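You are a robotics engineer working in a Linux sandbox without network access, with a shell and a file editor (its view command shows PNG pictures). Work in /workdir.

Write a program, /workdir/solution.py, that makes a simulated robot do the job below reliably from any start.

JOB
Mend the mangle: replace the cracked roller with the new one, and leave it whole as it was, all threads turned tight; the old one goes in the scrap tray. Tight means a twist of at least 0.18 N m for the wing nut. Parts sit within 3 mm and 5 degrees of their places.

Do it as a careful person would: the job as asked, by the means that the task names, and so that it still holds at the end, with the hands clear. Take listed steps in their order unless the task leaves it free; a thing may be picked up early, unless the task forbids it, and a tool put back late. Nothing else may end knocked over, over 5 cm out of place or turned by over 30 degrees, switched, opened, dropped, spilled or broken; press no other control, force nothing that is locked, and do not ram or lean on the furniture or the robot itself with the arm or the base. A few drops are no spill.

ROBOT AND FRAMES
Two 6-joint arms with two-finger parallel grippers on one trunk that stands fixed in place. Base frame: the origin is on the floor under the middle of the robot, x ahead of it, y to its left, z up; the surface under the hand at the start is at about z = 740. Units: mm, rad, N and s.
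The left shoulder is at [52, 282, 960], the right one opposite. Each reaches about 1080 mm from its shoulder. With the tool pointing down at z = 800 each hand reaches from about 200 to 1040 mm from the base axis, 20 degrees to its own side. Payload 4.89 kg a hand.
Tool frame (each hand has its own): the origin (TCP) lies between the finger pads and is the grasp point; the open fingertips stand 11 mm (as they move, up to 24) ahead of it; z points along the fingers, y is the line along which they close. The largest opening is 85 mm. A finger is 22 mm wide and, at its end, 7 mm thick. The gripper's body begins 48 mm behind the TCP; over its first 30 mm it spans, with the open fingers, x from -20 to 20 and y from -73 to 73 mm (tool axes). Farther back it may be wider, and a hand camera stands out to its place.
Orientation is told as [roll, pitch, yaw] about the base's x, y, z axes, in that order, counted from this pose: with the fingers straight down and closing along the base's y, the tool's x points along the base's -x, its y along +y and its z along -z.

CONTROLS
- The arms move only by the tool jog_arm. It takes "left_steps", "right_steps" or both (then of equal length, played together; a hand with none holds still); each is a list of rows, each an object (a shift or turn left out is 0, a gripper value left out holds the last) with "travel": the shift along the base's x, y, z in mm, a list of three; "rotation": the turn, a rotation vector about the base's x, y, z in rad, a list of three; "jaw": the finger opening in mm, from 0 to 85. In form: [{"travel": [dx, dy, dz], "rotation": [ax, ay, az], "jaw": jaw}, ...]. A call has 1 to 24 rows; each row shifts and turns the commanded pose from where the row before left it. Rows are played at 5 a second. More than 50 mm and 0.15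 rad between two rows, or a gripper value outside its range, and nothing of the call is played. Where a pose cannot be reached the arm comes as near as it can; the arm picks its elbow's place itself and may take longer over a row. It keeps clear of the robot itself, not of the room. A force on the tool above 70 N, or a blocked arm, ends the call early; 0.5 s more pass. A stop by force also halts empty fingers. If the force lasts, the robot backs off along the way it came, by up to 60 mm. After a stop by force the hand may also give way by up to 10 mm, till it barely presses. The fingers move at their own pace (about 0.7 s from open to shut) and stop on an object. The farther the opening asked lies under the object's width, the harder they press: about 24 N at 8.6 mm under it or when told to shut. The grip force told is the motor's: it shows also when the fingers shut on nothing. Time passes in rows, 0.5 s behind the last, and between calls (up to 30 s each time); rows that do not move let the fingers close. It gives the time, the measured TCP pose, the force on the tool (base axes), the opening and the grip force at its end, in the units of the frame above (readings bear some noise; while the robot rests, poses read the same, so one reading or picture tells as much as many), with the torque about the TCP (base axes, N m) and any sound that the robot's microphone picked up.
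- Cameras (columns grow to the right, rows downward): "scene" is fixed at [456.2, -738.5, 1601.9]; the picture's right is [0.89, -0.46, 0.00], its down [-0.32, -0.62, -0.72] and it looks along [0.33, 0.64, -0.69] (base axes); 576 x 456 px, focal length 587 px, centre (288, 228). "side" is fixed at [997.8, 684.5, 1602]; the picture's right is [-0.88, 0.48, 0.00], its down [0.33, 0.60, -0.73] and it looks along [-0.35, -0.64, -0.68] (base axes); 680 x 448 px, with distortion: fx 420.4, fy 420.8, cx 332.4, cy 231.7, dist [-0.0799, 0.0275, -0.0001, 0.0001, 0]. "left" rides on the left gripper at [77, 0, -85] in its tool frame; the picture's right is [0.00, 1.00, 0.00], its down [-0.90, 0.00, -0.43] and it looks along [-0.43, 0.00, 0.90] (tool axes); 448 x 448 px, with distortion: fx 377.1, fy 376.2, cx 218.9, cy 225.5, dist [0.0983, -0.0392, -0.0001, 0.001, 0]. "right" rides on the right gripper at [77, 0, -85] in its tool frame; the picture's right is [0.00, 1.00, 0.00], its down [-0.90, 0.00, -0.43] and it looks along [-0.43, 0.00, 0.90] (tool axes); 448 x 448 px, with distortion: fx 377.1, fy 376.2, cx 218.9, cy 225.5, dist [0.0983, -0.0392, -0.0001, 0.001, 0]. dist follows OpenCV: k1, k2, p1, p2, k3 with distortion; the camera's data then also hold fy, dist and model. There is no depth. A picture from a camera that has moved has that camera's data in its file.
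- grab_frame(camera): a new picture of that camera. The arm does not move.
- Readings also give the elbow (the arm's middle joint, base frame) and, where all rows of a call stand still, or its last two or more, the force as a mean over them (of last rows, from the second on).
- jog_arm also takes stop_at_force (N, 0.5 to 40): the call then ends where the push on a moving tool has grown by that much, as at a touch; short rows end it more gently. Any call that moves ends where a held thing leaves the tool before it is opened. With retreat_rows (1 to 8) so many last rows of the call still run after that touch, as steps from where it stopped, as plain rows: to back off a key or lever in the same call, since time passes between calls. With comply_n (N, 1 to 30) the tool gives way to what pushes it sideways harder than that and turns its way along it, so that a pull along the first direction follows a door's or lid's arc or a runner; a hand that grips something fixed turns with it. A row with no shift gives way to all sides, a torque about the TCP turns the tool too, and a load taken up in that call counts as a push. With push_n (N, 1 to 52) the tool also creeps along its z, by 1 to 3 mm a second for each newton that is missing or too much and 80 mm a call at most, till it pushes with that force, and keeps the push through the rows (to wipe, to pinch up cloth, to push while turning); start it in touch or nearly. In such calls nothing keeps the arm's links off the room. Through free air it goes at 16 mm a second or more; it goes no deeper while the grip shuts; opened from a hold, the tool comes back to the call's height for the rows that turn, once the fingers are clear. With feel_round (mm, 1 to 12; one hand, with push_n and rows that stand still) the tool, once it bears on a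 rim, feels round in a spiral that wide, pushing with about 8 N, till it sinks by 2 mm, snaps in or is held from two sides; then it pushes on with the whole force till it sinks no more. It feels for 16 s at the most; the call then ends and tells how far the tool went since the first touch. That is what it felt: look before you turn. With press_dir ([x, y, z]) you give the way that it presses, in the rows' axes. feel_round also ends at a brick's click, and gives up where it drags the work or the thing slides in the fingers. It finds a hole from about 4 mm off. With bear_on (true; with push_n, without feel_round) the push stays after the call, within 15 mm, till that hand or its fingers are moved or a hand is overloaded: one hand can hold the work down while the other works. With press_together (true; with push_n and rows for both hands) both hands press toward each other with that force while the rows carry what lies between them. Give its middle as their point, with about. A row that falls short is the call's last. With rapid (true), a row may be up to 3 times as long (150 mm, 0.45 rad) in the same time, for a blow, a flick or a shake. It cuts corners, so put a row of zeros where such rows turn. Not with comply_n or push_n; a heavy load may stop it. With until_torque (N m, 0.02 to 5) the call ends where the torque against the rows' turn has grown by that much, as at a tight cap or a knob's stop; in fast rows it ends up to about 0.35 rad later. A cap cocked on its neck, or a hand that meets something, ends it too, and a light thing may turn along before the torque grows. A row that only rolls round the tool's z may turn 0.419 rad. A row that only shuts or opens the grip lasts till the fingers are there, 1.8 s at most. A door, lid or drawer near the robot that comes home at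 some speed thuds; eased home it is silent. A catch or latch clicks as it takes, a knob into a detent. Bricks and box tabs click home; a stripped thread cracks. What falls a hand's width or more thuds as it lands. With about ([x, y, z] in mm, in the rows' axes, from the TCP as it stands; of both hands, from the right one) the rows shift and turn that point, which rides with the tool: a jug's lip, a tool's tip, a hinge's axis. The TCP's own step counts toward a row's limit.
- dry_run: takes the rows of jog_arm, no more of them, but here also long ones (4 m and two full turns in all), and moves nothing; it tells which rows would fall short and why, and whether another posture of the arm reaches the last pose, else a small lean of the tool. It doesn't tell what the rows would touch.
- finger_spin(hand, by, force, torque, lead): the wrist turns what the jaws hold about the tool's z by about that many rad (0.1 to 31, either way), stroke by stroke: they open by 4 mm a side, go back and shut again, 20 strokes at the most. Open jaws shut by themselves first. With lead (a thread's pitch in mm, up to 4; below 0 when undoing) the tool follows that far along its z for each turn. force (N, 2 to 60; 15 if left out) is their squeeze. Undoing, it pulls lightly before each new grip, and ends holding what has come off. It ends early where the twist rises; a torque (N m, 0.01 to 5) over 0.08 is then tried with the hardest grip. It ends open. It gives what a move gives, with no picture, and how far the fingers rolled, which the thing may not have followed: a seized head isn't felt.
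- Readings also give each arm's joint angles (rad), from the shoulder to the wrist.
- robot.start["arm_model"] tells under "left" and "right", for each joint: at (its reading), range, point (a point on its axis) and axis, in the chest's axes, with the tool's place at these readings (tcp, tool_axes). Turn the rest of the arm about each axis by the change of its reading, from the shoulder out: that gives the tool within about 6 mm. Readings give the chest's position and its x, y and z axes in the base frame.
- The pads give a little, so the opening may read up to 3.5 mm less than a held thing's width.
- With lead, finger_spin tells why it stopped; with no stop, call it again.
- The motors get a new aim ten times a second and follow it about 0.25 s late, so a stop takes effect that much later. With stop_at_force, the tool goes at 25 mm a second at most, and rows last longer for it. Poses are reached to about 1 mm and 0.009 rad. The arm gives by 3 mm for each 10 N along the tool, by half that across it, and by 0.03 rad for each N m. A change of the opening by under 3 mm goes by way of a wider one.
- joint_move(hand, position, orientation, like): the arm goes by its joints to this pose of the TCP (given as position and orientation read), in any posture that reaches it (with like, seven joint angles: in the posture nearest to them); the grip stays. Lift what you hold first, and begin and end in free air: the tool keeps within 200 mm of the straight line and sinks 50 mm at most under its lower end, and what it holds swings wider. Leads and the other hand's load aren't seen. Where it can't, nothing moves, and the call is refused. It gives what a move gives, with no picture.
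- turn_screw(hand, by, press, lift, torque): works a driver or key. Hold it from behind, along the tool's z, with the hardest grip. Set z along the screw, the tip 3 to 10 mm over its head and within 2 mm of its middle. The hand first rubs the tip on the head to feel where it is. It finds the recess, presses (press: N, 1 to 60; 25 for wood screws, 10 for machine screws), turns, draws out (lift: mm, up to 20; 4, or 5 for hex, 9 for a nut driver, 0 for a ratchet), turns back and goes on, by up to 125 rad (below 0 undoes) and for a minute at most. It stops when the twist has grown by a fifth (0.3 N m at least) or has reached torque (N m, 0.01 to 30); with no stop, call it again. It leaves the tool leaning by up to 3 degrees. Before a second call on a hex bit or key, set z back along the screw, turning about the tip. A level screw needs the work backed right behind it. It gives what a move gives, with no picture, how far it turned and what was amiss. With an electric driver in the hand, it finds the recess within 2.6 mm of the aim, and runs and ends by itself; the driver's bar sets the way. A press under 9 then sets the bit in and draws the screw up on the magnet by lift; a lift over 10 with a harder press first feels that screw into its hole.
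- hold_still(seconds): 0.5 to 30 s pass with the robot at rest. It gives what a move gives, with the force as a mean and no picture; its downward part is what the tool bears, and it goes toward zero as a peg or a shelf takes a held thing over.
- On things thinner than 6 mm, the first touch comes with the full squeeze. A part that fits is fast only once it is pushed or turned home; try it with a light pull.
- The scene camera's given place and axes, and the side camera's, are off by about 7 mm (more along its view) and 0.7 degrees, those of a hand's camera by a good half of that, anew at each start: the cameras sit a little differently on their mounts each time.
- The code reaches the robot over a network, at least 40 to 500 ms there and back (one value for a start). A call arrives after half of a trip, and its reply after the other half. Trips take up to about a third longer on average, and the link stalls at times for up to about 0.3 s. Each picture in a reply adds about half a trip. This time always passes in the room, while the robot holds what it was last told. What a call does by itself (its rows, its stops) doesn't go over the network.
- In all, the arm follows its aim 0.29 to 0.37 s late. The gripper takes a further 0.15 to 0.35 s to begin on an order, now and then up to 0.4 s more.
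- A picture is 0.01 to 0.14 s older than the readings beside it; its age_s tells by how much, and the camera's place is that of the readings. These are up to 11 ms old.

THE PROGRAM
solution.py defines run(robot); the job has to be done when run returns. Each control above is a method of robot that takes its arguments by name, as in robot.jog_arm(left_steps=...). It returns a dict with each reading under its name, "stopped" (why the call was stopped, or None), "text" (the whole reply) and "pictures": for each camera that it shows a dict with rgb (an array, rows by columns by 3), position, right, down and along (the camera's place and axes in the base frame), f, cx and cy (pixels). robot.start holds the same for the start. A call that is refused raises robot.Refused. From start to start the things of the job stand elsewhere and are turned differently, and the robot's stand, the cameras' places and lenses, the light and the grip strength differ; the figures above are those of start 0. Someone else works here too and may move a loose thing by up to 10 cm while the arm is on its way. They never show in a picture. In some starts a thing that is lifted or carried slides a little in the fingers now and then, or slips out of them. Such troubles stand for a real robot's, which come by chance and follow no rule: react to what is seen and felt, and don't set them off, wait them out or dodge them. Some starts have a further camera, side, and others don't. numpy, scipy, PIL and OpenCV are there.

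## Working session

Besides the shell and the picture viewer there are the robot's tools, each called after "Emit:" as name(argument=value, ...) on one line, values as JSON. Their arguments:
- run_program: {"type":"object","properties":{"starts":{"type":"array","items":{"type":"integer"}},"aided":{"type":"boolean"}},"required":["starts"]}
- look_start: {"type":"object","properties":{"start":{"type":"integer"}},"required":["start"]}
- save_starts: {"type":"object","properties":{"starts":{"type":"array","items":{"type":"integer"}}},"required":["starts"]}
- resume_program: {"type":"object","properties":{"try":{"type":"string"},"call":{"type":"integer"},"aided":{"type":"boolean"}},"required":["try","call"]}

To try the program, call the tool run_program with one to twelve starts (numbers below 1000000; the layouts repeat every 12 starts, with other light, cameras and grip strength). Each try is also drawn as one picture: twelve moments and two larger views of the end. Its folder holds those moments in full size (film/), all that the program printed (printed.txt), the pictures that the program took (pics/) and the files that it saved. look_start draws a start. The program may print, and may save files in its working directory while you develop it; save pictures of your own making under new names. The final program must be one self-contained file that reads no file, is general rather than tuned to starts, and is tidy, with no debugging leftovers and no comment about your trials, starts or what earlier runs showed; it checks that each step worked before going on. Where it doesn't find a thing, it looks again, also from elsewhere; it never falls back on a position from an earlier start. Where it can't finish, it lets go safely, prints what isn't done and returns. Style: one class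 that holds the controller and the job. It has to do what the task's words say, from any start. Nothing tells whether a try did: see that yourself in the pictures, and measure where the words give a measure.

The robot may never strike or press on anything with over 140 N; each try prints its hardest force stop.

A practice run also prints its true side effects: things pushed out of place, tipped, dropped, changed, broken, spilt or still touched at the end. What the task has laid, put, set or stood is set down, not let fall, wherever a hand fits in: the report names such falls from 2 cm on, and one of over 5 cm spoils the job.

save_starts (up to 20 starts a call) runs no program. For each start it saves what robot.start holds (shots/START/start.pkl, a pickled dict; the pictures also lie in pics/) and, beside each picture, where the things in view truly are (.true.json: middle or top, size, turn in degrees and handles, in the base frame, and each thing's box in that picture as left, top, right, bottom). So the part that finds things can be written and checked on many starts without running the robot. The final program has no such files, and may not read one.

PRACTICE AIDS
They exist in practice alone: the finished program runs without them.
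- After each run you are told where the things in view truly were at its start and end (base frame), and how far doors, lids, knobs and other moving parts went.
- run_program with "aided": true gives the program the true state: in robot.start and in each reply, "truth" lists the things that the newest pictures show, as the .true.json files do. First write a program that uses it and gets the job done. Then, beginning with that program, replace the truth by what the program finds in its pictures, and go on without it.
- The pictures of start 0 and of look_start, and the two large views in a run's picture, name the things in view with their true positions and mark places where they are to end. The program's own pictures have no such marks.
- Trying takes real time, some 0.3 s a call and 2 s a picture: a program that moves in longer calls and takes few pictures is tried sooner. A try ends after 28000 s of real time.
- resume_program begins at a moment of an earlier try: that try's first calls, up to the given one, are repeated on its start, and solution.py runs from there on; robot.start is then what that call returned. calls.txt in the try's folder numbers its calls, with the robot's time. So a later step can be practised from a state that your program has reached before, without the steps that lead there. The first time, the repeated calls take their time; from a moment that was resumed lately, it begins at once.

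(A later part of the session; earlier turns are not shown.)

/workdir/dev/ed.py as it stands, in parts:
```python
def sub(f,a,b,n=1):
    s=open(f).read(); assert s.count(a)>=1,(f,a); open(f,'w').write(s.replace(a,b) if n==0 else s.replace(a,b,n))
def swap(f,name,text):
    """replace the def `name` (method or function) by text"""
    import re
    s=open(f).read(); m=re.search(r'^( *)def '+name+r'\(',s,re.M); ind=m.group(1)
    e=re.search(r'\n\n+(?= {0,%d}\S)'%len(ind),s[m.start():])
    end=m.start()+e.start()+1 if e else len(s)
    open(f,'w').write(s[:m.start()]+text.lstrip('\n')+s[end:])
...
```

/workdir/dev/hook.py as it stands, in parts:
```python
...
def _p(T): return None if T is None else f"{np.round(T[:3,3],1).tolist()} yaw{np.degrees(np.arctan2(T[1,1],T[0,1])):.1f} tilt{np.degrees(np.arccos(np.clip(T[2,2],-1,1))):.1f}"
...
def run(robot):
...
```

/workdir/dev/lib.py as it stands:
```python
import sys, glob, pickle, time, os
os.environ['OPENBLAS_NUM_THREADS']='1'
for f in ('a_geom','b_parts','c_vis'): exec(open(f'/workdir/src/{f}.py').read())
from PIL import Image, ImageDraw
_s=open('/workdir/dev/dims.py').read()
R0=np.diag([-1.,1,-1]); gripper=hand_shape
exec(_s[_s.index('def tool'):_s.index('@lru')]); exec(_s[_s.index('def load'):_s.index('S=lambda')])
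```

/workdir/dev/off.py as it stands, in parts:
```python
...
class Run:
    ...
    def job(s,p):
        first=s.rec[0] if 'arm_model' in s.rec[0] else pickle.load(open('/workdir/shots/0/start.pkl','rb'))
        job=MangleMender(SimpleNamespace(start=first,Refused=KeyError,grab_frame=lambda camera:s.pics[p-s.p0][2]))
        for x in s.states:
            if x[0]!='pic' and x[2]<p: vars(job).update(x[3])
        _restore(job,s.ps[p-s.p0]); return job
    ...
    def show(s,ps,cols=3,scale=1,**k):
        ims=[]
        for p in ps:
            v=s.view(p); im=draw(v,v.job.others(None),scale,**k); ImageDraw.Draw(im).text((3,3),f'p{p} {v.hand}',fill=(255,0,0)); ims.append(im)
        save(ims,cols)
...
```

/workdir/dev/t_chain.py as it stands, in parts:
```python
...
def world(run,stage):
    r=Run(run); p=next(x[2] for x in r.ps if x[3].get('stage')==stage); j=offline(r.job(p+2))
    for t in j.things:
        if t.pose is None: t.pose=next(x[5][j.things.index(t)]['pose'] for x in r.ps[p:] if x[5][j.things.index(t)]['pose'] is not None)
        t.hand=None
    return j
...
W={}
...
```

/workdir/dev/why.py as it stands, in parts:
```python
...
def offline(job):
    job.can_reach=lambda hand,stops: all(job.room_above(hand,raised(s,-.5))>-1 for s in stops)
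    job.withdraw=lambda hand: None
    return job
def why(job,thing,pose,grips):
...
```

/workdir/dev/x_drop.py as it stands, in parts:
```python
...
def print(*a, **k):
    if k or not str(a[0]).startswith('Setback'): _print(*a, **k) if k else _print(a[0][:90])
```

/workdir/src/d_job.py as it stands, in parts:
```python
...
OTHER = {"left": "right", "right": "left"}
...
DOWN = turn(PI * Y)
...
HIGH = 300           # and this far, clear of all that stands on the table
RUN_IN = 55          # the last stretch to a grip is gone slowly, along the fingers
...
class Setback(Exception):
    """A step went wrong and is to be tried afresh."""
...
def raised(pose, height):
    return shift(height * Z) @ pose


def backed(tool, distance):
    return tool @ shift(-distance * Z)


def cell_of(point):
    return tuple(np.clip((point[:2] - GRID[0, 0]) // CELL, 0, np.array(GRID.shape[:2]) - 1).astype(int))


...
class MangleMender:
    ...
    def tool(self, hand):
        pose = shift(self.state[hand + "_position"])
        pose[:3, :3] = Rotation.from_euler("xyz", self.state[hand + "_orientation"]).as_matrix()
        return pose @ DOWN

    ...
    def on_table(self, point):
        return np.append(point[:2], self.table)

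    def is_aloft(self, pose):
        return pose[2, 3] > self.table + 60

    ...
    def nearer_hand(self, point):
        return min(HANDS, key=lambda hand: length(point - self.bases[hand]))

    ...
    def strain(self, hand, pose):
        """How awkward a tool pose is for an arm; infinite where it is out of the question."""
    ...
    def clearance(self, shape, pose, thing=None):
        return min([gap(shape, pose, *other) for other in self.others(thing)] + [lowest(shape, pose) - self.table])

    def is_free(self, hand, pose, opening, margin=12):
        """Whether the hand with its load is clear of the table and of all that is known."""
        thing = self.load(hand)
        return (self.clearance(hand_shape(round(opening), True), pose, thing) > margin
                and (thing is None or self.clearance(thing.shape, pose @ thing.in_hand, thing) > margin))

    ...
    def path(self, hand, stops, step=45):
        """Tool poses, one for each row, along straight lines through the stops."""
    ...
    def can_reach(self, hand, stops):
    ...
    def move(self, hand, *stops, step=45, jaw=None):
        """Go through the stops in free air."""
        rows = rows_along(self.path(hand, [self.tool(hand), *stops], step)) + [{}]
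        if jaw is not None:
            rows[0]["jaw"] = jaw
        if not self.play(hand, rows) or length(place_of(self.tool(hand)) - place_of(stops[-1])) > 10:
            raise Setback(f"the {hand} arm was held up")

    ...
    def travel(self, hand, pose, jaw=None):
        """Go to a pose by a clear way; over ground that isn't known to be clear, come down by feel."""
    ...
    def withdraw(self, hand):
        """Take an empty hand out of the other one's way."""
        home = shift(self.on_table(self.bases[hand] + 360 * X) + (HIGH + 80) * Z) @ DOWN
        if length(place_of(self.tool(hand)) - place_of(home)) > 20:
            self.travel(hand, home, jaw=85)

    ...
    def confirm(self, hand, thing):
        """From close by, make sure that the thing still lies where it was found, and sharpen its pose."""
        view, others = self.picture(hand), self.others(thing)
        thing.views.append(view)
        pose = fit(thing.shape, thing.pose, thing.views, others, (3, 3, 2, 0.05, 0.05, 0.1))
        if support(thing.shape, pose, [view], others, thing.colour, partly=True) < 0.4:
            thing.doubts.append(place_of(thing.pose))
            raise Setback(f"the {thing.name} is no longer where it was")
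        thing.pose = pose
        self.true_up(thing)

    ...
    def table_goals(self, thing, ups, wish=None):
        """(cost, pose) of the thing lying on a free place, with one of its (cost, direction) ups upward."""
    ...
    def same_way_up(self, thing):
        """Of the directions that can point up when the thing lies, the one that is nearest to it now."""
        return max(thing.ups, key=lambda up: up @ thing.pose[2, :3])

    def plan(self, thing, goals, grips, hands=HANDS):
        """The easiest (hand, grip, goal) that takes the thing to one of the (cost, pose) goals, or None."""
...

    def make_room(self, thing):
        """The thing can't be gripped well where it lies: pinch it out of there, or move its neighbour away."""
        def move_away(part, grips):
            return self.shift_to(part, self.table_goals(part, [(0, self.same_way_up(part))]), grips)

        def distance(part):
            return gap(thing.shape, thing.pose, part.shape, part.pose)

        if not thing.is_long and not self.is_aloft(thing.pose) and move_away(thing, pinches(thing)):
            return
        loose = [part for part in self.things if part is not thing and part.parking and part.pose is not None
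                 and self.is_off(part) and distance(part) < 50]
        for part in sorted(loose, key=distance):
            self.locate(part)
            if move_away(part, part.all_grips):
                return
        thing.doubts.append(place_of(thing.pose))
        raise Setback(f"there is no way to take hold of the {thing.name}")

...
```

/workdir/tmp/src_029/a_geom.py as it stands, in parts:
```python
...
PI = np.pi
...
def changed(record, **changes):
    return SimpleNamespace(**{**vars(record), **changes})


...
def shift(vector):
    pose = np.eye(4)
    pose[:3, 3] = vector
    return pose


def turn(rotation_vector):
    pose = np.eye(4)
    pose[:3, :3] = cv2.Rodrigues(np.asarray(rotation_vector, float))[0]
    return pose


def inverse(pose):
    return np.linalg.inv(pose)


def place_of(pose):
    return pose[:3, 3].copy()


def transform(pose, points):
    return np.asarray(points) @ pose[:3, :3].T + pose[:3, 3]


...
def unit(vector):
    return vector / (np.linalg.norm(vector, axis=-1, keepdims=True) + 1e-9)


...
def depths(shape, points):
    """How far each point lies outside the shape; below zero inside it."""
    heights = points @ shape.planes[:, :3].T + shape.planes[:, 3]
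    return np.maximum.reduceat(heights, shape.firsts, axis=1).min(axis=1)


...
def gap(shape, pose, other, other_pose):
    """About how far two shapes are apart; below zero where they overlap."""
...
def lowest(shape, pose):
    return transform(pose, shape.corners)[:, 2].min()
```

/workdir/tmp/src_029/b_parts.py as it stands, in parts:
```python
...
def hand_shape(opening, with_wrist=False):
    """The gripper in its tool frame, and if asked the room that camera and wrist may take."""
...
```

```bash
cd /workdir && cat dev/why.py dev/off.py && cat dev/t_chain.py && ls runs | tail -15
```

```text
exec(open('/workdir/dev/off.py').read())
from collections import Counter
def offline(job):
    job.can_reach=lambda hand,stops: all(job.room_above(hand,raised(s,-.5))>-1 for s in stops)
    job.withdraw=lambda hand: None
    return job
def why(job,thing,pose,grips):
    c=Counter()
    for hand,grip in product(HANDS,grips):
        tool,shape=pose@grip.pose,hand_shape(grip.opening,True)
        if not np.isfinite(job.strain(hand,tool)): c[hand,'strain']+=1; continue
        ahead=backed(tool,RUN_IN); above=raised(ahead,max(0,min(job.table+HIGH-ahead[2,3],job.room_above(hand,ahead))))
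        rise=max(60,job.table+STUD_TOP+30-lowest(thing.shape,pose)) if job.is_aloft(pose) else 90
        if job.room_above(hand,tool)<=rise: c[hand,'room',round(job.room_above(hand,tool))]+=1
        elif job.clearance(hand_shape(grip.width,True),tool,thing)<=.3: c[hand,'closed']+=1
        elif gap(hand_shape(grip.width+6),tool,thing.shape,pose)<=.3: c[hand,'self']+=1
        elif not all(job.clearance(shape,s,thing)>.3+min(k,4) for k,s in enumerate(job.path(hand,[tool,ahead,above],20))): c[hand,'way']+=1
        else: c[hand,'OK']+=1
    return dict(c)
def where(r,name,a,b):
    out=[]
    for p in range(a,min(b,len(r.pics)+r.p0)):
        c=[x for x in r.pics[p-r.p0][2].get('truth') or [] if x['name']==name]
        if c: out.append(p); x=c[-1]
    return out,(x if out else None)
exec(open('/workdir/dev/lib.py').read()); exec(open('/workdir/src/d_job.py').read())
_h=open('/workdir/dev/hook.py').read(); exec(_h[_h.index('def _restore'):_h.index('_picture =')]); exec(_h[_h.index('def _p('):_h.index('class _Spy')])
np.set_printoptions(precision=2,suppress=True,linewidth=200)
def loadall(f):
    out=[]
    with open(f,'rb') as h:
        while True:
            try: out.append(pickle.load(h))
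            except Exception: return out
class Run:
    def __init__(s,name):
        s.dir='/workdir/runs/'+name; s.rec=loadall(s.dir+'/rec.pkl'); s.states=loadall(s.dir+'/states.pkl')
        s.pics=[r for r in s.rec[1:] if r[0]=='grab_frame']; s.ps=[x for x in s.states if x[0]=='pic']; s.p0=s.ps[0][2]
    def job(s,p):
        first=s.rec[0] if 'arm_model' in s.rec[0] else pickle.load(open('/workdir/shots/0/start.pkl','rb'))
        job=MangleMender(SimpleNamespace(start=first,Refused=KeyError,grab_frame=lambda camera:s.pics[p-s.p0][2]))
        for x in s.states:
            if x[0]!='pic' and x[2]<p: vars(job).update(x[3])
        _restore(job,s.ps[p-s.p0]); return job
    def view(s,p,mounts=None):
        job=s.job(p); r=s.pics[p-s.p0]; h=r[1]['camera']
        if mounts: job.mounts=mounts
        v=job.picture(h); v.rgb=r[2]['pictures'][h]['rgb']; v.truth=r[2].get('truth'); v.job=job; return v
    def show(s,ps,cols=3,scale=1,**k):
        ims=[]
        for p in ps:
            v=s.view(p); im=draw(v,v.job.others(None),scale,**k); ImageDraw.Draw(im).text((3,3),f'p{p} {v.hand}',fill=(255,0,0)); ims.append(im)
        save(ims,cols)
    def calls(s,a,b,hand=None):
        off=s.ps[0][1]-[i for i,r in enumerate(s.rec) if i and r[0]=='grab_frame'][0]
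        for n in range(a,b+1):
            r=s.rec[n-off]
            if isinstance(r[2],str): print(n,'REFUSED',r[2]); continue
            if r[0] not in('jog_arm','hold_still'): continue
            h=hand or ('left' if 'left_steps' in r[1] else 'right'); rows=r[1].get(h+'_steps',[]); o=r[2]
            print(n,h[0],len(rows),np.sum([x.get('travel',[0,0,0]) for x in rows],0).round(1).tolist(),{k[:5]:v for k,v in r[1].items() if 'steps' not in k},(o['stopped'] or '')[11:17],o[h+'_position'],o[h+'_orientation'],o[h+'_opening'],o[h+'_wrist_force'],o[h+'_moment'][2],'SHORT' if 'out of reach' in o['text'] else '')
exec(open('/workdir/dev/why.py').read())
from multiprocessing import Pool
class Done(Exception): pass
def world(run,stage):
    r=Run(run); p=next(x[2] for x in r.ps if x[3].get('stage')==stage); j=offline(r.job(p+2))
    for t in j.things:
        if t.pose is None: t.pose=next(x[5][j.things.index(t)]['pose'] for x in r.ps[p:] if x[5][j.things.index(t)]['pose'] is not None)
        t.hand=None
    return j
def sim(j,t):
    log=[]
    def grasp(h,th,g): th.hand,th.grip,th.in_hand=h,g,inverse(g.pose); log.append(f'{th.name[-3:]}{g.width}')
    def set_down(th,goal):
        th.pose,th.hand=goal,None; l=goal@turn(swing(j.same_way_up(th),goal[2,:3])); th.pose=raised(l,j.table-lowest(th.shape,l))
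    def seat(th,goal): raise Done
    j.grasp=j.close_in=grasp; j.set_down=set_down; j.lower_into_seat=seat
    j.lift=j.travel=j.measure_load=j.move=j.release=j.locate=lambda *a,**k:None
    try:
        for _ in range(6): (j.screw_on if t.pieces is NUT else j.put_in)(t)
    except Done: return True,log
    except Setback: return False,log
    return None,log
W={}
def one(a):
    k,idx=a; rng=np.random.default_rng(k); run='021_start'+str([24,38,39,44,45][k%5])
    if run not in W: W[run]=world(run,7)
    j=W[run]; keep=[x.pose for x in j.things]; t=j.things[idx]; t.misses=[]
    for _ in range(999):
        lie=t.lies[rng.integers(len(t.lies))]; c=transform(j.mangle,(rng.normal(-60,130),rng.normal(0,220),0))
        on=(abs(transform(inverse(j.mangle),c)[:2])<(66,130)).all()
        t.pose=shift(c+14.4*on*Z)@lie
        if j.clearance(t.shape,raised(t.pose,.6),t)>0.2 and c[0]>260: break
    at=transform(inverse(j.mangle),c)[:2].round(); P=t.pose; t0=time.time(); ok,log=sim(j,t)
    for x,p in zip(j.things,keep): x.pose,x.hand=p,None
    return t.name,ok,f'{k} {run[9:]} {at} {_p(P)} {log} {time.time()-t0:.0f}s',len(log),time.time()-t0
if __name__=='__main__':
    n=int(sys.argv[1])
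    for idx in map(int,sys.argv[2:]):
        R=Pool(2).map(one,[(k,idx) for k in range(n)])
        print(R[0][0],sum(r[1] is True for r in R),'of',n,'grips',Counter(r[3] for r in R if r[1]),'max s',round(max(r[4] for r in R)))
        for r in [r for r in R if not r[1]][:12]: print('   ',r[1],r[2])
029_start117
029_start118
029_start119
030_start120
030_start121
030_start122
030_start123
030_start124
030_start125
030_start126
030_start127
030_start128
030_start129
030_start130
030_start131
```

```bash
cd /workdir && cat dev/hook.py dev/x_drop.py dev/ed.py; tail -30 runs/030_start129/log.txt | cut -c1-220
```

```text
# ================= practice hook (not part of the final file)
import pickle, time, sys, traceback
_T0 = time.process_time()
def _log(*a):
    with open('log.txt', 'a') as f: print(*a, file=f)
def _p(T): return None if T is None else f"{np.round(T[:3,3],1).tolist()} yaw{np.degrees(np.arctan2(T[1,1],T[0,1])):.1f} tilt{np.degrees(np.arccos(np.clip(T[2,2],-1,1))):.1f}"
class _Spy:
    def __init__(s, r):
        s.r = r; s.start = r.start; s.Refused = r.Refused; s.n = 0; s.pics = 0; s.truth = []; s.clock = 0; s.states = open('states.pkl', 'wb'); s.rec = open('rec.pkl', 'wb'); pickle.dump(dict(r.start), s.rec)
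    def __getattr__(s, name):
        def call(**kw):
            try: out = getattr(s.r, name)(**kw)
            except s.Refused as e:
                s.n += 1; _log('   REFUSED', name, str(e)[:200]); pickle.dump((name, kw, str(e)), s.rec); raise
            s.n += 1; pickle.dump((name, kw, dict(out)), s.rec); s.rec.flush()
            s.clock = out.get('clock', s.clock)
            if name == 'grab_frame': s.pics += 1; s.truth = out.get('truth') or []
            if name == 'dry_run':
                if 'every row' not in out['text']: _log('      dry', out['text'][:150].replace('\n', ' '))
            elif name != 'grab_frame':
                heard = [l for l in out['text'].split('\n') if l.startswith('heard')]
                h = 'right' if 'right_steps' in kw else 'left'
                if 'out of reach' in out['text']: _log('      SHORT', s.n, h, out[h + '_position'])
                if heard or out['stopped']: _log('      stop', s.n, h, (out['stopped'] or '')[:90], heard, out[h + '_position'], 'op', out[h + '_opening'], 'F', out[h + '_wrist_force'])
            return out
        return call
def _wrap(name):
    f = getattr(MangleMender, name)
    def g(self, *a, **k):
        th = next((x for x in a if isinstance(x, SimpleNamespace) and hasattr(x, 'seat')), None); r = self.robot
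        tag = lambda: f"{r.clock:.0f}s c{r.n} p{r.pics} cpu{time.process_time()-_T0:.0f} {name} {th.name if th else ''}"
        if name == 'see_to': _log('==', tag(), a[1].__name__); self.stage = getattr(self, 'stage', -1) + 1; _dump(self, 'see_to')
        if name == 'locate': _dump(self, 'locate')
        try: out = f(self, *a, **k)
        except Setback as e:
            if not hasattr(e, 'seen'): e.seen = 1; _log('  SETBACK', tag(), e)
            raise
        if name == 'rank': _log('      rank', f'p{r.pics}', len(a[1]), [(round(float(m), 2), np.round(p[:3, 3]).astype(int).tolist(), round(np.degrees(np.arccos(np.clip(p[2, 2], -1, 1))))) for m, p in out[:3]])
        elif name == 'tighten': _log('      tighten', out, self.state[a[0] + '_moment'], self.opening(a[0]), self.state[a[0] + '_grip_force'])
        elif name == 'plan': _log('   ', tag(), out and (out[0], out[1].width, _p(th.pose @ out[1].pose), '->', _p(out[2] @ out[1].pose)))
        elif name in ('calibrate', 'find_mangle', 'survey', 'fine_tune'): _log('   ', tag(), _p(self.mangle), np.round(_S[-8:], 2).tolist())
        elif name != 'see_to':
            t = ''
            if name in ('locate', 'confirm', 'measure_load'):
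                c = [x for x in r.truth if x['name'] == th.name]
                if c:
                    x = min(c, key=lambda x: length(np.array(x['centre']) - th.pose[:3, 3])); t = f"err {np.round(th.pose[:3,3]-x['centre'],1).tolist()} true yaw{x['yaw']} tilt{x['tilt']}"
                t += f' sup {_S[-1]:.2f}'
            _log('   ', tag(), _p(th.pose), t)
        return out
    setattr(MangleMender, name, g)
for _n in 'see_to rank fine_tune tighten plan calibrate find_mangle survey locate confirm measure_load catch_thread close_in make_room lift set_down put_aside lower_into_seat unscrew screw_down hand_over'.split():
    if hasattr(MangleMender, _n): _wrap(_n)
def _dump(job, tag):
    d = {k: v for k, v in vars(job).items() if k in ('mounts', 'given_mounts', 'table', 'table_colours', 'mangle', 'bases', 'stage')}
    if tag != 'pic': d.update(bare=job.bare, headroom=job.headroom.astype(np.float32))
    d['state'] = {k: v for k, v in job.state.items() if k != 'pictures'}
    pickle.dump((tag, job.robot.n, job.robot.pics, d, [p for _, p in job.fixtures], [{k: getattr(t, k) for k in ('pose', 'hand', 'in_hand', 'grip', 'misses', 'tight', 'doubts', 'patience')} for t in job.things]), job.robot.states); job.robot.states.flush()
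def _restore(job, rec):
    vars(job).update(rec[3])
    job.fixtures = list(zip((job.frame, job.studs, job.crank), rec[4]))
    for t, d in zip(job.things, rec[5]): vars(t).update(d)
_picture = MangleMender.picture
def _pic(self, hand):
    v = _picture(self, hand); _dump(self, 'pic'); return v
MangleMender.picture = _pic
_S = []; _support = support
def support(*a, **k):
    _S.append(float(_support(*a, **k))); return _S[-1]
def run(robot):
    spy = _Spy(robot)
    if '_RESUME' in globals():
        import base64, zlib
        first, rec = pickle.loads(zlib.decompress(base64.b64decode(_RESUME))); spy.start = first
        job = MangleMender(spy); _restore(job, rec); spy.n, spy.pics = rec[1:3]; job.survey = lambda: None
        see, skip = job.see_to, [job.stage]; job.stage -= 1
        def see_to(*a):
            skip[0] -= 1
            if skip[0] < 0: return see(*a)
        job.see_to = see_to
    else: job = MangleMender(spy)
    if '_extra' in globals(): _extra(job)
    try: job.mend()
    except Exception: _log(traceback.format_exc()); print('CRASH')
    _log('END', spy.clock, spy.n, spy.pics, time.process_time() - _T0)
def _extra(job):
    rng = np.random.default_rng(int(job.state['pictures']['left']['rgb'].sum()) + _SEED)
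    play, close_in, st = job.play, job.close_in, dict(left=None, n={})
    def closing(hand, th, grip):
        st['left'] = None; close_in(hand, th, grip)
        if st['n'].get(job.stage, 0) < 1 and rng.random() < _P: st['left'] = rng.uniform(10, 560)
    def playing(hand, rows, **o):
        th = job.load(hand)
        if th and st['left'] is not None:
            for k, row in enumerate(rows):
                st['left'] -= length(np.array(row.get('travel', [0, 0, 0.])))
                if st['left'] < 0:
                    st['left'] = None; st['n'][job.stage] = st['n'].get(job.stage, 0) + 1
                    rows = rows[:k] + [dict(row, jaw=min(85, th.grip.width + 20))] + rows[k + 1:k + 4]
                    for a in range(0, len(rows), 24): job.robot.jog_arm(**{hand + '_steps': rows[a:a + 24]}, **o)
                    job.state = job.robot.jog_arm(**{hand + '_steps': [{}, {}, {'jaw': 0}]})
                    _log('  DROP', th.name, job.robot.n, job.state[hand + '_position'], job.opening(hand))
                    job.follow_load(th); return False
        return play(hand, rows, **o)
    job.play, job.close_in = playing, closing
_SEED, _P = 2, 0.55
_print = print
def print(*a, **k):
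    if k or not str(a[0]).startswith('Setback'): _print(*a, **k) if k else _print(a[0][:90])
def sub(f,a,b,n=1):
    s=open(f).read(); assert s.count(a)>=1,(f,a); open(f,'w').write(s.replace(a,b) if n==0 else s.replace(a,b,n))
def swap(f,name,text):
    """replace the def `name` (method or function) by text"""
    import re
    s=open(f).read(); m=re.search(r'^( *)def '+name+r'\(',s,re.M); ind=m.group(1)
    e=re.search(r'\n\n+(?= {0,%d}\S)'%len(ind),s[m.start():])
    end=m.start()+e.start()+1 if e else len(s)
    open(f,'w').write(s[:m.start()]+text.lstrip('\n')+s[end:])
A,B,C,D,H='src/a_geom.py','src/b_parts.py','src/c_vis.py','src/d_job.py','dev/hook.py'
      rank p393 2 [(0.41, [641, 79, 749], 2), (0.41, [641, 76, 749], 178), (0.41, [641, 76, 749], 178)]
      rank p394 2 [(0.41, [637, 202, 748], 2), (0.41, [637, 204, 748], 2), (0.4, [637, 206, 749], 178)]
      rank p395 1 [(0.5, [682, 122, 874], 9), (0.45, [680, 120, 873], 4), (0.38, [693, 105, 894], 94)]
      rank p396 2 [(0.35, [664, 147, 774], 91)]
      rank p397 1 [(0.77, [682, 143, 892], 86), (0.51, [680, 143, 893], 96), (0.5, [755, 275, 767], 87)]
      rank p398 2 [(0.32, [682, 143, 902], 73)]
      rank p399 2 []
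      rank p400 1 [(0.31, [801, 109, 866], 170)]
      rank p401 1 []
      rank p402 1 []
      rank p403 1 [(0.5, [932, -142, 760], 99), (0.36, [934, -156, 769], 87), (0.33, [934, -140, 767], 93)]
      rank p404 2 []
      rank p405 1 [(0.53, [794, 135, 892], 92), (0.51, [797, 135, 892], 97), (0.41, [826, 143, 888], 164)]
      rank p406 2 []
      rank p407 1 [(0.93, [639, 149, 748], 1), (0.93, [639, 149, 748], 1)]
    3628s c1739 p407 cpu1099 locate top bar [638.7, 148.6, 748.1] yaw91.8 tilt0.0 err [-0.3, -0.4, 0.1] true yaw-88.0 tilt0 sup 0.93
    3628s c1739 p407 cpu1099 plan top bar None
    3628s c1739 p407 cpu1101 plan top bar None
  SETBACK 3628s c1739 p407 cpu1101 make_room top bar there is no way to take hold of the top bar
      rank p408 1 [(0.92, [639, 149, 748], 1), (0.92, [639, 149, 748], 1)]
    3635s c1743 p408 cpu1101 locate top bar [638.6, 149.0, 748.1] yaw91.7 tilt0.0 err [-0.4, 0.0, 0.1] true yaw-88.0 tilt0 sup 0.92
    3635s c1743 p408 cpu1101 plan top bar None
    3635s c1743 p408 cpu1103 plan top bar None
  SETBACK 3635s c1743 p408 cpu1103 make_room top bar there is no way to take hold of the top bar
      rank p409 1 [(0.92, [639, 149, 748], 1), (0.92, [639, 149, 748], 1)]
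    3642s c1747 p409 cpu1103 locate top bar [638.9, 148.7, 748.1] yaw91.8 tilt0.0 err [-0.1, -0.3, 0.1] true yaw-88.0 tilt0 sup 0.92
    3642s c1747 p409 cpu1103 plan top bar None
    3642s c1747 p409 cpu1105 plan top bar None
  SETBACK 3642s c1747 p409 cpu1105 make_room top bar there is no way to take hold of the top bar
END 3646.8 1748 409 1105.232862015
```

```bash
cd /workdir && cat > dev/t_129.py <<'E'
exec(open('/workdir/dev/why.py').read())
r=Run('030_start129')
j=offline(r.job(409)); t=j.bar
j2=r.job(409)
t.pose=shift((638.9,148.7,748.1))@turn(np.radians(1.8)*Z)
print(_p(j.mangle), (inverse(j.mangle)@t.pose).round(2))
print(why(j,t,t.pose,t.all_grips))
r.show([407,408],cols=2)
E
OMP_NUM_THREADS=1 python dev/t_129.py
```

```text
[744.0, 149.9, 739.9] yaw90.0 tilt0.0 [[   1.     -0.03    0.   -105.09]
 [   0.03    1.     -0.     -1.19]
 [  -0.      0.      1.      8.17]
 [   0.      0.      0.      1.  ]]
{('left', 'closed'): 176, ('left', 'strain'): 886, ('left', 'way'): 4, ('right', 'closed'): 124, ('right', 'strain'): 938, ('right', 'way'): 4}
```

View /workdir/tmp/a.png

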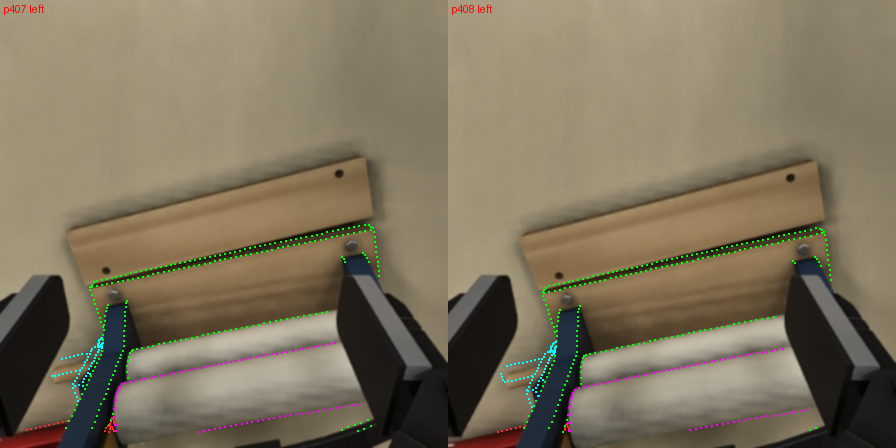

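```bash
cd /workdir && cat dev/res.py; grep -n "top bar" runs/030_start129/log.txt | grep -v rank | head -30 | cut -c1-200; cat src/c_vis.py | head -120
```

```text
# usage: python dev/res.py RUN CALL [extra.py]  -> builds solution.py resuming at the locate that began after call CALL
import sys,pickle,zlib,base64,os
from types import SimpleNamespace
d='/workdir/runs/'+sys.argv[1]; h=open(d+'/states.pkl','rb')
while True:
    x=pickle.load(h)
    if x[0]=='locate' and x[1]>=int(sys.argv[2]): break
print('resume at call',x[1],'stage',x[3]['stage'])
first=pickle.load(open(d+'/rec.pkl','rb'))
if 'arm_model' not in first: first=pickle.load(open('/workdir/shots/0/start.pkl','rb'))
for p in first['pictures'].values(): p['rgb']=None
open('/workdir/tmp/resume.py','w').write('_RESUME=%r\n'%base64.b64encode(zlib.compress(pickle.dumps((dict(first),x)))))
os.system('/workdir/dev/mk.sh dev/hook.py tmp/resume.py '+' '.join(sys.argv[3:]))
76:== 568s c294 p47 cpu72 see_to top bar take_off
78:    576s c298 p48 cpu72 locate top bar [744.0, 149.9, 923.3] yaw89.9 tilt2.2 err [-0.0, -0.1, 0.3] true yaw-90.0 tilt0 sup 0.76
79:    576s c300 p48 cpu73 plan top bar ('left', 54, '[743.4, 150.0, 938.2] yaw-0.1 tilt177.8', '->', '[480.0, 150.0, 763.1] yaw0.0 tilt180.0')
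80:    580s c302 p49 cpu73 confirm top bar [744.1, 149.9, 923.1] yaw90.0 tilt2.4 err [0.1, -0.1, 0.1] true yaw-90.0 tilt0 sup 0.86
81:    586s c306 p50 cpu73 confirm top bar [744.1, 149.9, 923.4] yaw90.0 tilt2.3 err [0.1, -0.1, 0.4] true yaw-90.0 tilt0 sup 0.77
82:    590s c308 p50 cpu73 close_in top bar [744.1, 149.9, 923.4] yaw90.0 tilt2.3 
83:    592s c309 p50 cpu73 lift top bar [743.8, 150.0, 963.4] yaw90.0 tilt2.0 
84:  DROP top bar 312 [479.5, 148.3, 760.5] 54.2
85:    606s c314 p50 cpu73 set_down top bar [479.5, 148.2, 745.5] yaw90.0 tilt0.2 
87:    611s c318 p51 cpu74 locate top bar [479.9, 149.5, 748.1] yaw89.8 tilt0.0 err [0.9, 0.5, 0.1] true yaw-90.0 tilt0 sup 0.91
332:== 1570s c865 p158 cpu205 see_to top bar put_in
334:    1573s c868 p159 cpu205 locate top bar [479.3, 149.3, 748.1] yaw89.9 tilt0.0 err [0.3, 0.3, 0.1] true yaw-90.0 tilt0 sup 0.92
335:    1573s c870 p159 cpu205 plan top bar ('left', 54, '[479.3, 149.3, 763.1] yaw-0.1 tilt180.0', '->', '[744.0, 149.9, 938.2] yaw0.0 tilt180.0')
336:    1576s c872 p160 cpu205 confirm top bar [479.2, 149.0, 748.1] yaw90.0 tilt0.0 err [0.2, 0.0, 0.1] true yaw-90.0 tilt0 sup 0.86
337:    1584s c877 p161 cpu205 confirm top bar [479.2, 149.1, 748.1] yaw90.0 tilt0.0 err [0.2, 0.1, 0.1] true yaw-90.0 tilt0 sup 0.92
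338:    1588s c879 p161 cpu205 close_in top bar [479.2, 149.1, 748.1] yaw90.0 tilt0.0 
339:    1589s c880 p161 cpu205 lift top bar [478.5, 149.5, 755.0] yaw90.0 tilt0.5 
341:  DROP top bar 882 [717.1, 149.2, 979.4] 0.0
342:  SETBACK 1598s c883 p161 cpu206 lower_into_seat top bar the top bar slipped
345:    1615s c892 p163 cpu213 locate top bar [638.8, 148.8, 748.1] yaw91.8 tilt0.0 err [-0.2, -0.2, 0.1] true yaw-88.0 tilt0 sup 0.22
346:    1615s c892 p163 cpu213 plan top bar None
347:    1615s c892 p163 cpu215 plan top bar None
348:  SETBACK 1615s c892 p163 cpu215 make_room top bar there is no way to take hold of the top bar
350:    1626s c896 p164 cpu216 locate top bar [638.7, 149.0, 748.1] yaw91.8 tilt0.0 err [-0.3, -0.0, 0.1] true yaw-88.0 tilt0 sup 0.91
351:    1626s c896 p164 cpu216 plan top bar None
352:    1626s c896 p164 cpu218 plan top bar None
353:  SETBACK 1626s c896 p164 cpu218 make_room top bar there is no way to take hold of the top bar
433:    2274s c1166 p242 cpu507 locate top bar [638.8, 149.0, 748.1] yaw91.7 tilt0.0 err [-0.2, 0.0, 0.1] true yaw-88.0 tilt0 sup 0.92
434:    2274s c1166 p242 cpu507 plan top bar None
435:    2274s c1166 p242 cpu510 plan top bar None

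# ---------------------------------------------------------------- pictures

TINT_GAIN = np.array([1, 2, 2], np.float32)
FAINT_EDGE = 0.05
REACHES = (13, 10, 7, 5, 4, 3, 2, 2)


def camera_pose(picture):
    pose = shift(picture["position"])
    pose[:3, :3] = np.column_stack([picture["right"], picture["down"], picture["along"]])
    return pose


def plain_colour(rgb):
    """The colour of the picture's widest plain stretches; from above the table, that is the table's."""
    smooth = cv2.GaussianBlur(np.log(rgb.astype(np.float32) + 20), (0, 0), 1.5)
    even = cv2.morphologyEx(smooth, cv2.MORPH_GRADIENT, np.ones((3, 3))).max(axis=2) < 0.06
    room = cv2.distanceTransform(even.astype(np.uint8), cv2.DIST_L2, 3)
    return np.median(rgb[room >= np.percentile(room, 65)], axis=0)


def make_view(picture, pose, table_colour, hands):
    """A picture as brightness and two tints, with the bare table at (1, 0, 0) and the hands masked."""
    balanced = cv2.GaussianBlur(picture["rgb"].astype(np.float32), (0, 0), 0.7) / table_colour
    mix = np.array([[1 / 3, 1 / 3, 1 / 3], [1, -1, 0], [0.5, 0.5, -1]])
    view = SimpleNamespace(image=(balanced @ mix.T).astype(np.float32), pose=pose,
                           masked=np.zeros(balanced.shape[:2], np.uint8),
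                           focal=np.array([picture["f"], picture.get("fy", picture["f"])]),
                           centre=np.array([picture["cx"], picture["cy"]]) - 0.5,
                           lens=picture.get("dist", np.zeros(5)))
    for shape, tool in hands:
        for piece in shape.pieces:
            corners = transform(tool, piece)
            if transform(inverse(pose), corners)[:, 2].min() > 5:
                cv2.fillConvexPoly(view.masked, cv2.convexHull(project(view, corners).astype(np.int32)), 255)
    view.masked = cv2.dilate(view.masked, np.ones((7, 7)))
    view.masked[:4] = view.masked[-4:] = view.masked[:, :4] = view.masked[:, -4:] = 255
    return view


def project(view, points):
    local = (points - view.pose[:3, 3]) @ view.pose[:3, :3]
    flat = np.clip(local[..., :2] / np.maximum(local[..., 2:], 1), -9, 9)
    x, y = flat[..., 0], flat[..., 1]
    k1, k2, p1, p2, k3 = view.lens
    r2 = np.minimum(x * x + y * y, 1)
    scale = 1 + r2 * (k1 + r2 * (k2 + r2 * k3)) + 2 * (p1 * y + p2 * x)
    return np.stack([x * scale + p2 * r2, y * scale + p1 * r2], axis=-1) * view.focal + view.centre


def sample(image, pixels):
    return cv2.remap(image, pixels.astype(np.float32), None, cv2.INTER_LINEAR, borderMode=cv2.BORDER_REPLICATE)


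def in_sight(view, points, screens):
    """Which points the view shows; screens are the (shape, pose) of what may stand in the way."""
    u, v = np.clip(project(view, points).round().astype(int), 0, np.array(view.masked.shape[::-1]) - 1).T
    seen = view.masked[v, u] == 0
    for shape, pose in screens:
        back = inverse(pose)
        seen[seen] = ~hidden(shape, transform(back, points[seen]), transform(back, place_of(view.pose)))
    return seen


def outline(shape, pose, eye, creases):
    """Points and tangents of the shape's contour as seen from the eye, with or without its creases."""
    eye = transform(inverse(pose), eye)
    facing = np.einsum("nkj,nj->nk", shape.normals, eye - shape.points) > 0
    keep = (facing[:, 0] != facing[:, 1]) | (facing[:, 0] & shape.sharp & creases)
    keep[keep] = ~hidden(shape, shape.points[keep], eye)
    return transform(pose, shape.points[keep]), shape.tangents[keep] @ pose[:3, :3].T


def face_spots(shape, pose, eye):
    eye = transform(inverse(pose), eye)
    facing = (shape.spots[:, 1] * unit(eye - shape.spots[:, 0])).sum(axis=1) > 0.3
    return transform(pose, shape.spots[facing, 0])


def edge_weight(square_step, brightness):
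    return square_step / (square_step + FAINT_EDGE ** 2 * (0.15 + brightness))


def edge_offsets(view, points, tangents, reach):
    """Look across each edge point for the picture's edge, up to reach pixels away.

    Gives its offset in pixels, its weight from 0 to 1, and the offset that a shift of 1 mm causes."""
    pixels = project(view, points)
    per_mm = project(view, points[:, None] + np.eye(3)) - pixels[:, None]
    along = unit(np.einsum("nj,njk->nk", tangents, per_mm))
    across = along[:, ::-1] * (1, -1)
    steps = np.arange(-reach - 4, reach + 5)
    line = pixels[:, None] + steps[:, None] * across[:, None]
    profile = sum(sample(view.image, line + side * along[:, None]) for side in (-1, 0, 1)) / 3
    rise = (profile[:, 2:] - profile[:, :-2]) * TINT_GAIN
    slope = length(rise)
    crisp = np.minimum(slope[:, 3:-3], length(rise[:, 3:-3] - (rise[:, :-6] + rise[:, 6:]) / 2))
    before, here, after = slope[:, 2:-4], slope[:, 3:-3], slope[:, 4:-2]
    weight = edge_weight(crisp ** 2, profile[:, 4:-4, 0]) * (here > before) * (here >= after)
    offset = steps[4:-4] + np.clip((after - before) / (2 * np.maximum(2 * here - before - after, 1e-6)), -1, 1)
    merit = weight * crisp ** 0.3 * np.exp(-(offset / reach) ** 2)
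    best = np.arange(len(points)), merit.argmax(axis=1)
    return offset[best], weight[best], np.einsum("njk,nk->nj", per_mm, across)


def twist_rows(frame, points, gradients):
    """How the edge offsets change as the points shift and turn with the frame, in its own axes."""
    return np.hstack([gradients @ frame[:3, :3], np.cross(points - frame[:3, 3], gradients) @ frame[:3, :3]])


def twist_between(start, end):
    return np.concatenate([place_of(end) - place_of(start), rotation_between(start, end)]).reshape(2, 3).dot(
        start[:3, :3]).ravel()


def twisted(pose, twist):
    return pose @ shift(twist[:3]) @ turn(twist[3:])
```

```bash
cd /workdir && cp -r src tmp/src_030 && cat > /tmp/e.py <<'E'
exec(open('dev/ed.py').read())
sub(D,'''    def make_room(self, thing):
        """The thing can't be gripped well where it lies: pinch it out of there, or move its neighbour away."""
''','''    def shove(self, thing):
        """Push the thing along the table with shut fingers to where it can be gripped; False if there is no way."""
        goals = self.table_goals(thing, [(0, self.same_way_up(thing))])
        middle = self.on_table(place_of(thing.pose))
        hand, corners = self.nearer_hand(middle), transform(thing.pose, thing.shape.corners) - middle
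        snug = min(0, self.clearance(thing.shape, thing.pose, thing)) - 1.5
        yaws = np.arctan2(thing.pose[1, 1], thing.pose[0, 1]) + np.arange(0, 2 * PI, PI / (2 if thing.is_long else 12))
        self.withdraw(OTHER[hand])
        for far, yaw, quarter in product((30, 60, 100, 150), yaws, range(4)):
            way = turn(yaw * Z)[:3, 0]
            slides = [shift(way * part) for part in range(0, far + 31, 10)]
            start = shift(middle + (min(corners @ way) - 19) * way + 27 * Z) @ turn((yaw + quarter * PI / 2) * Z) @ DOWN
            end = slides[-1] @ start
            poses = self.path(hand, [raised(start, HIGH), start, end, raised(end, RUN_IN)], 20)
            if (np.isfinite(self.strain(hand, start) + self.strain(hand, end))
                    and self.headroom[cell_of(middle + way * (far + max(corners @ way)))] > 20
                    and all(self.is_free(hand, pose, 4, 2) for pose in poses)
                    and all(self.clearance(thing.shape, slide @ thing.pose, thing) > snug for slide in slides)
                    and self.plan(changed(thing, pose=shift(way * far) @ thing.pose), goals, thing.all_grips)
                    and self.can_reach(hand, [start, end])):
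                self.travel(hand, raised(start, RUN_IN), jaw=4)
                if self.creep(hand, start, 5):
                    self.creep(hand, end, 8)
                self.move(hand, raised(shift(-5 * way) @ self.tool(hand), RUN_IN), step=15)
                return True
        return False

    def make_room(self, thing):
        """The thing can't be gripped well where it lies: pinch or push it out of there, or move its neighbour away."""
''')
sub(D,'''        thing.doubts.append(place_of(thing.pose))
        raise Setback(f"there is no way to take hold of the {thing.name}")
''','''        thing.doubts.append(place_of(thing.pose))
        if self.is_aloft(thing.pose) or not self.shove(thing):
            raise Setback(f"there is no way to take hold of the {thing.name}")
''')
sub(H,"make_room lift","make_room shove lift")
E
python /tmp/e.py && cat > dev/t_near.py <<'E'
exec(open('/workdir/dev/t_chain.py').read().split("if __name__")[0])
_sim=sim
def sim(j,t):
    st={}
    def creep(hand,pose,force,step=3):
        if force==5: st['s']=pose
        else:
            d=place_of(pose)-place_of(st['s']); t.pose=shift(d-8*unit(d))@t.pose; st['n']=st.get('n',0)+1
        return True
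    j.creep=creep; t.doubts=[]
    ok,log=_sim(j,t); return ok,log+['shove']*st.get('n',0)
def one(a):
    k,idx=a; rng=np.random.default_rng(k); run='021_start'+str([24,38,39,44,45][k%5])
    if run not in W: W[run]=world(run,7)
    j=W[run]; keep=[x.pose for x in j.things]; t=j.things[idx]; t.misses=[]
    for _ in range(99999):
        lie=t.lies[rng.integers(len(t.lies))]; c=transform(j.mangle,(rng.uniform(-200,200),rng.uniform(-250,250),0))
        t.pose=shift(c)@lie
        if (abs(transform(inverse(j.mangle),c)[:2])<(66,130)).all(): continue
        if 0.2<gap(t.shape,t.pose,j.frame,j.mangle)<12 and j.clearance(t.shape,raised(t.pose,.6),t)>0.2 and (not t.is_long or depths(j.frame,transform(inverse(j.mangle),[place_of(t.pose)]))[0]<45): break
    at=transform(inverse(j.mangle),c)[:2].round(); P=t.pose; t0=time.time(); ok,log=sim(j,t)
    for x,p in zip(j.things,keep): x.pose,x.hand=p,None
    return t.name,ok,f'{k} {run[9:]} {at} {_p(P)} {log} {time.time()-t0:.0f}s',len(log),time.time()-t0,'shove' in log
if __name__=='__main__':
    n=int(sys.argv[1])
    for idx in map(int,sys.argv[2:]):
        R=Pool(2).map(one,[(k,idx) for k in range(n)])
        print(R[0][0],sum(r[1] is True for r in R),'of',n,'shoved',sum(r[5] for r in R),'grips',Counter(r[3] for r in R if r[1]),'max s',round(max(r[4] for r in R)))
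        for r in [r for r in R if not r[1]][:12]: print('   ',r[1],r[2])
E
OMP_NUM_THREADS=1 timeout 570 python dev/t_near.py 20 6 5 2 3 7
```

```text
top bar 20 of 20 shoved 0 grips Counter({3: 17, 2: 2, 1: 1}) max s 3
leaf spring 19 of 20 shoved 0 grips Counter({3: 14, 2: 3, 1: 1, 4: 1}) max s 10
    False 4 45 [  54. -169.] [797.7, -18.6, 751.8] yaw46.0 tilt98.0 ['ock29'] 10s
new roller 20 of 20 shoved 0 grips Counter({1: 17, 2: 3}) max s 3
bearing block 20 of 20 shoved 0 grips Counter({3: 10, 2: 5, 1: 4, 4: 1}) max s 29
wing nut 19 of 20 shoved 0 grips Counter({4: 6, 3: 5, 1: 3, 2: 3, 5: 2}) max s 23
    False 5 24 [ -25. -148.] [718.7, -148.3, 746.8] yaw45.0 tilt97.0 [] 23s
```

```bash
cd /workdir && cat > dev/t_par.py <<'E'
exec(open('/workdir/dev/t_near.py').read().split("if __name__=='__main__':\n    n=")[0])
def one(a):
    k,idx=a; rng=np.random.default_rng(k); run='021_start'+str([24,38,39,44,45][k%5])
    if run not in W: W[run]=world(run,7)
    j=W[run]; keep=[x.pose for x in j.things]; t=j.things[idx]; t.misses=[]
    for _ in range(999999):
        lie=t.lies[rng.integers(len(t.lies))]
        if max(abs(lie[1,1]),abs(lie[0,1]))<0.99: continue
        c=transform(j.mangle,(rng.uniform(-120,120),rng.uniform(-50,50),0) if abs(lie[1,1])>.9 else (rng.uniform(-50,50),rng.uniform(-180,180),0))
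        t.pose=shift(c)@lie
        if (abs(transform(inverse(j.mangle),c)[:2])<(66,130)).all(): continue
        if 0.2<gap(t.shape,t.pose,j.frame,j.mangle)<12 and j.clearance(t.shape,raised(t.pose,.6),t)>0.2: break
    at=transform(inverse(j.mangle),c)[:2].round(); P=t.pose; t0=time.time(); ok,log=sim(j,t)
    for x,p in zip(j.things,keep): x.pose,x.hand=p,None
    return t.name,ok,f'{k} {run[9:]} {at} {_p(P)} {log} {time.time()-t0:.0f}s',len(log),time.time()-t0,'shove' in log
if __name__=='__main__':
    n=int(sys.argv[1])
    for idx in map(int,sys.argv[2:]):
        R=Pool(2).map(one,[(k,idx) for k in range(n)])
        print(R[0][0],sum(r[1] is True for r in R),'of',n,'shoved',sum(r[5] for r in R),'grips',Counter(r[3] for r in R if r[1]),'max s',round(max(r[4] for r in R)))
        for r in [r for r in R if not r[1]][:12]: print('   ',r[1],r[2])
E
OMP_NUM_THREADS=1 timeout 570 python dev/t_par.py 20 6 5 2
```

```text
top bar 17 of 20 shoved 0 grips Counter({3: 12, 2: 4, 4: 1}) max s 6
    False 5 24 [103.  39.] [846.7, 39.1, 747.9] yaw90.0 tilt0.0 [] 2s
    False 13 44 [98. 48.] [792.5, 198.5, 746.8] yaw90.0 tilt0.0 [] 2s
    False 18 44 [-103.    1.] [591.2, 151.2, 746.8] yaw90.0 tilt180.0 [] 6s
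leaf spring 18 of 20 shoved 0 grips Counter({4: 6, 3: 6, 2: 3, 1: 3}) max s 6
    False 8 44 [-88. -24.] [606.3, 125.8, 751.0] yaw90.0 tilt98.0 [] 5s
    False 11 38 [-85. -26.] [708.7, 24.4, 752.3] yaw86.0 tilt98.0 [] 4s
new roller 20 of 20 shoved 0 grips Counter({1: 13, 2: 7}) max s 3
```

```bash
cd /workdir && cat > dev/t_129.py <<'E'
exec(open('/workdir/dev/why.py').read())
r=Run('030_start129')
self=j=offline(r.job(409)); thing=t=j.bar
t.pose=shift((638.9,148.7,748.1))@turn(np.radians(1.8)*Z)
goals = self.table_goals(thing, [(0, self.same_way_up(thing))])
middle = self.on_table(place_of(thing.pose))
hand, corners = self.nearer_hand(middle), transform(thing.pose, thing.shape.corners) - middle
snug = min(0, self.clearance(thing.shape, thing.pose, thing)) - 1.5
yaws = np.arctan2(thing.pose[1, 1], thing.pose[0, 1]) + np.arange(0, 2 * PI, PI / (2 if thing.is_long else 12))
for far, yaw, quarter in product((100,), yaws, range(4)):
    way = turn(yaw * Z)[:3, 0]
    slides = [shift(way * part) for part in range(0, far + 31, 10)]
    start = shift(middle + (min(corners @ way) - 19) * way + 27 * Z) @ turn((yaw + quarter * PI / 2) * Z) @ DOWN
    end = slides[-1] @ start
    poses = self.path(hand, [raised(start, HIGH), start, end, raised(end, RUN_IN)], 20)
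    print(way.round(1),quarter,np.isfinite(self.strain(hand, start) + self.strain(hand, end)),self.headroom[cell_of(middle + way * (far + max(corners @ way)))],''.join('.x'[not self.is_free(hand, pose, 4, 2)] for pose in poses),min(self.clearance(thing.shape, slide @ thing.pose, thing) for slide in slides).round(1),bool(self.plan(changed(thing, pose=shift(way * far) @ thing.pose), goals, thing.all_grips)))
E
OMP_NUM_THREADS=1 python dev/t_129.py
```

```text
[-0.  1.  0.] 0 True 60.179 ................xxxxxxx... -0.0 True
[-0.  1.  0.] 1 False 60.179 .............xxxxxxxxxxxxx -0.0 True
[-0.  1.  0.] 2 True 60.179 ................xxxxxxx... -0.0 True
[-0.  1.  0.] 3 True 60.179 ................xxxxxxx... -0.0 True
[-1. -0.  0.] 0 False 162.35 ............xxxxxxxx...... -0.0 True
[-1. -0.  0.] 1 True 162.35 ..........xxxxxxxxxx...... -0.0 True
[-1. -0.  0.] 2 True 162.35 ...........xxxxxxxxx...... -0.0 True
[-1. -0.  0.] 3 True 162.35 ..........xxxxxxxxxx...... -0.0 True
[ 0. -1.  0.] 0 True 171.90001 ................xxxxxxx... -0.0 True
[ 0. -1.  0.] 1 True 171.90001 ................xxxxxxx... -0.0 True
[ 0. -1.  0.] 2 True 171.90001 ................xxxxxxx... -0.0 True
[ 0. -1.  0.] 3 False 171.90001 ................xxxxxxxxxx -0.0 True
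[1. 0. 0.] 0 True 202.51602 ................xxxxxxxxxx -2.8 False
[1. 0. 0.] 1 True 202.51602 ................xxxxxxxxxx -2.8 False
[1. 0. 0.] 2 False 202.51602 ................xxxxxxxxxx -2.8 False
[1. 0. 0.] 3 True 202.51602 ................xxxxxxxxxx -2.8 False
```

```bash
cd /workdir && cat > /tmp/e.py <<'E'
exec(open('dev/ed.py').read())
sub(D,"and all(self.is_free(hand, pose, 4, 2) for pose in poses)","and all(self.clearance(hand_shape(4, True), pose, thing) > 2 for pose in poses)")
E
python /tmp/e.py; OMP_NUM_THREADS=1 timeout 570 python dev/t_par.py 30 6 5;  OMP_NUM_THREADS=1 timeout 400 python dev/t_near.py 20 5 7
```

```text
top bar 28 of 30 shoved 2 grips Counter({3: 18, 2: 6, 4: 4}) max s 19
    False 5 24 [103.  39.] [846.7, 39.1, 747.9] yaw90.0 tilt0.0 [] 3s
    False 13 44 [98. 48.] [792.5, 198.5, 746.8] yaw90.0 tilt0.0 [] 4s
leaf spring 28 of 30 shoved 0 grips Counter({4: 11, 3: 9, 2: 4, 1: 4}) max s 8
    False 8 44 [-88. -24.] [606.3, 125.8, 751.0] yaw90.0 tilt98.0 [] 5s
    False 11 38 [-85. -26.] [708.7, 24.4, 752.3] yaw86.0 tilt98.0 [] 7s
leaf spring 20 of 20 shoved 1 grips Counter({3: 14, 2: 3, 1: 1, 4: 1, 6: 1}) max s 11
wing nut 19 of 20 shoved 0 grips Counter({4: 6, 3: 5, 1: 3, 2: 3, 5: 2}) max s 20
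    False 5 24 [ -25. -148.] [718.7, -148.3, 746.8] yaw45.0 tilt97.0 [] 20s
```

```bash
cd /workdir && cat > /tmp/e.py <<'E'
exec(open('dev/ed.py').read())
swap(D,'shove','''
    def shove(self, thing):
        """Push the thing along the table with shut fingers to where it can be gripped; False if there is no way."""
        goals = self.table_goals(thing, [(0, self.same_way_up(thing))])
        middle, fist = self.on_table(place_of(thing.pose)), hand_shape(4, True)
        hand, corners = self.nearer_hand(middle), transform(thing.pose, thing.shape.corners) - middle
        snug = min(0, self.clearance(thing.shape, thing.pose, thing)) - 1.5
        yaws = np.arctan2(thing.pose[1, 1], thing.pose[0, 1]) + np.arange(0, 2 * PI, PI / (2 if thing.is_long else 12))
        self.withdraw(OTHER[hand])
        for far, lean, yaw, quarter in product((30, 60, 100, 150), (0, 0.5, -0.5), yaws, range(4)):
            way = turn(yaw * Z)[:3, 0]
            slides = [shift(way * part) for part in range(0, far + 21, 10)]
            tool = backed(turn(lean * way) @ turn((yaw + quarter * PI / 2) * Z) @ DOWN, 20)
            start = shift(middle + (min(corners @ way) - 19) * way + (3 - lowest(fist, tool)) * Z) @ tool
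            end = slides[-1] @ start
            stops = [raised(start, HIGH), backed(start, RUN_IN), start, end, backed(end, RUN_IN)]
            if (np.isfinite(self.strain(hand, start) + self.strain(hand, end))
                    and self.headroom[cell_of(middle + way * (far + max(corners @ way)))] > 10
                    and all(self.clearance(thing.shape, slide @ thing.pose, thing) > snug for slide in slides)
                    and all(self.clearance(fist, pose, thing) > 2 for pose in self.path(hand, stops, 20))
                    and self.plan(changed(thing, pose=shift(way * far) @ thing.pose), goals, thing.all_grips)
                    and self.can_reach(hand, stops[1:])):
                self.travel(hand, stops[1], jaw=4)
                if self.creep(hand, start, 5):
                    self.creep(hand, end, 8)
                self.move(hand, backed(shift(-5 * way) @ self.tool(hand), RUN_IN), step=15)
                return True
        return False
''')
E
python /tmp/e.py; OMP_NUM_THREADS=1 timeout 570 python dev/t_par.py 30 6 5;  OMP_NUM_THREADS=1 timeout 400 python dev/t_near.py 20 7
```

```text
top bar 29 of 30 shoved 3 grips Counter({3: 19, 2: 6, 4: 4}) max s 35
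    False 5 24 [103.  39.] [846.7, 39.1, 747.9] yaw90.0 tilt0.0 [] 3s
leaf spring 29 of 30 shoved 1 grips Counter({4: 12, 3: 9, 2: 4, 1: 4}) max s 20
    False 11 38 [-85. -26.] [708.7, 24.4, 752.3] yaw86.0 tilt98.0 [] 7s
wing nut 19 of 20 shoved 0 grips Counter({4: 6, 3: 5, 1: 3, 2: 3, 5: 2}) max s 38
    False 5 24 [ -25. -148.] [718.7, -148.3, 746.8] yaw45.0 tilt97.0 [] 38s
```

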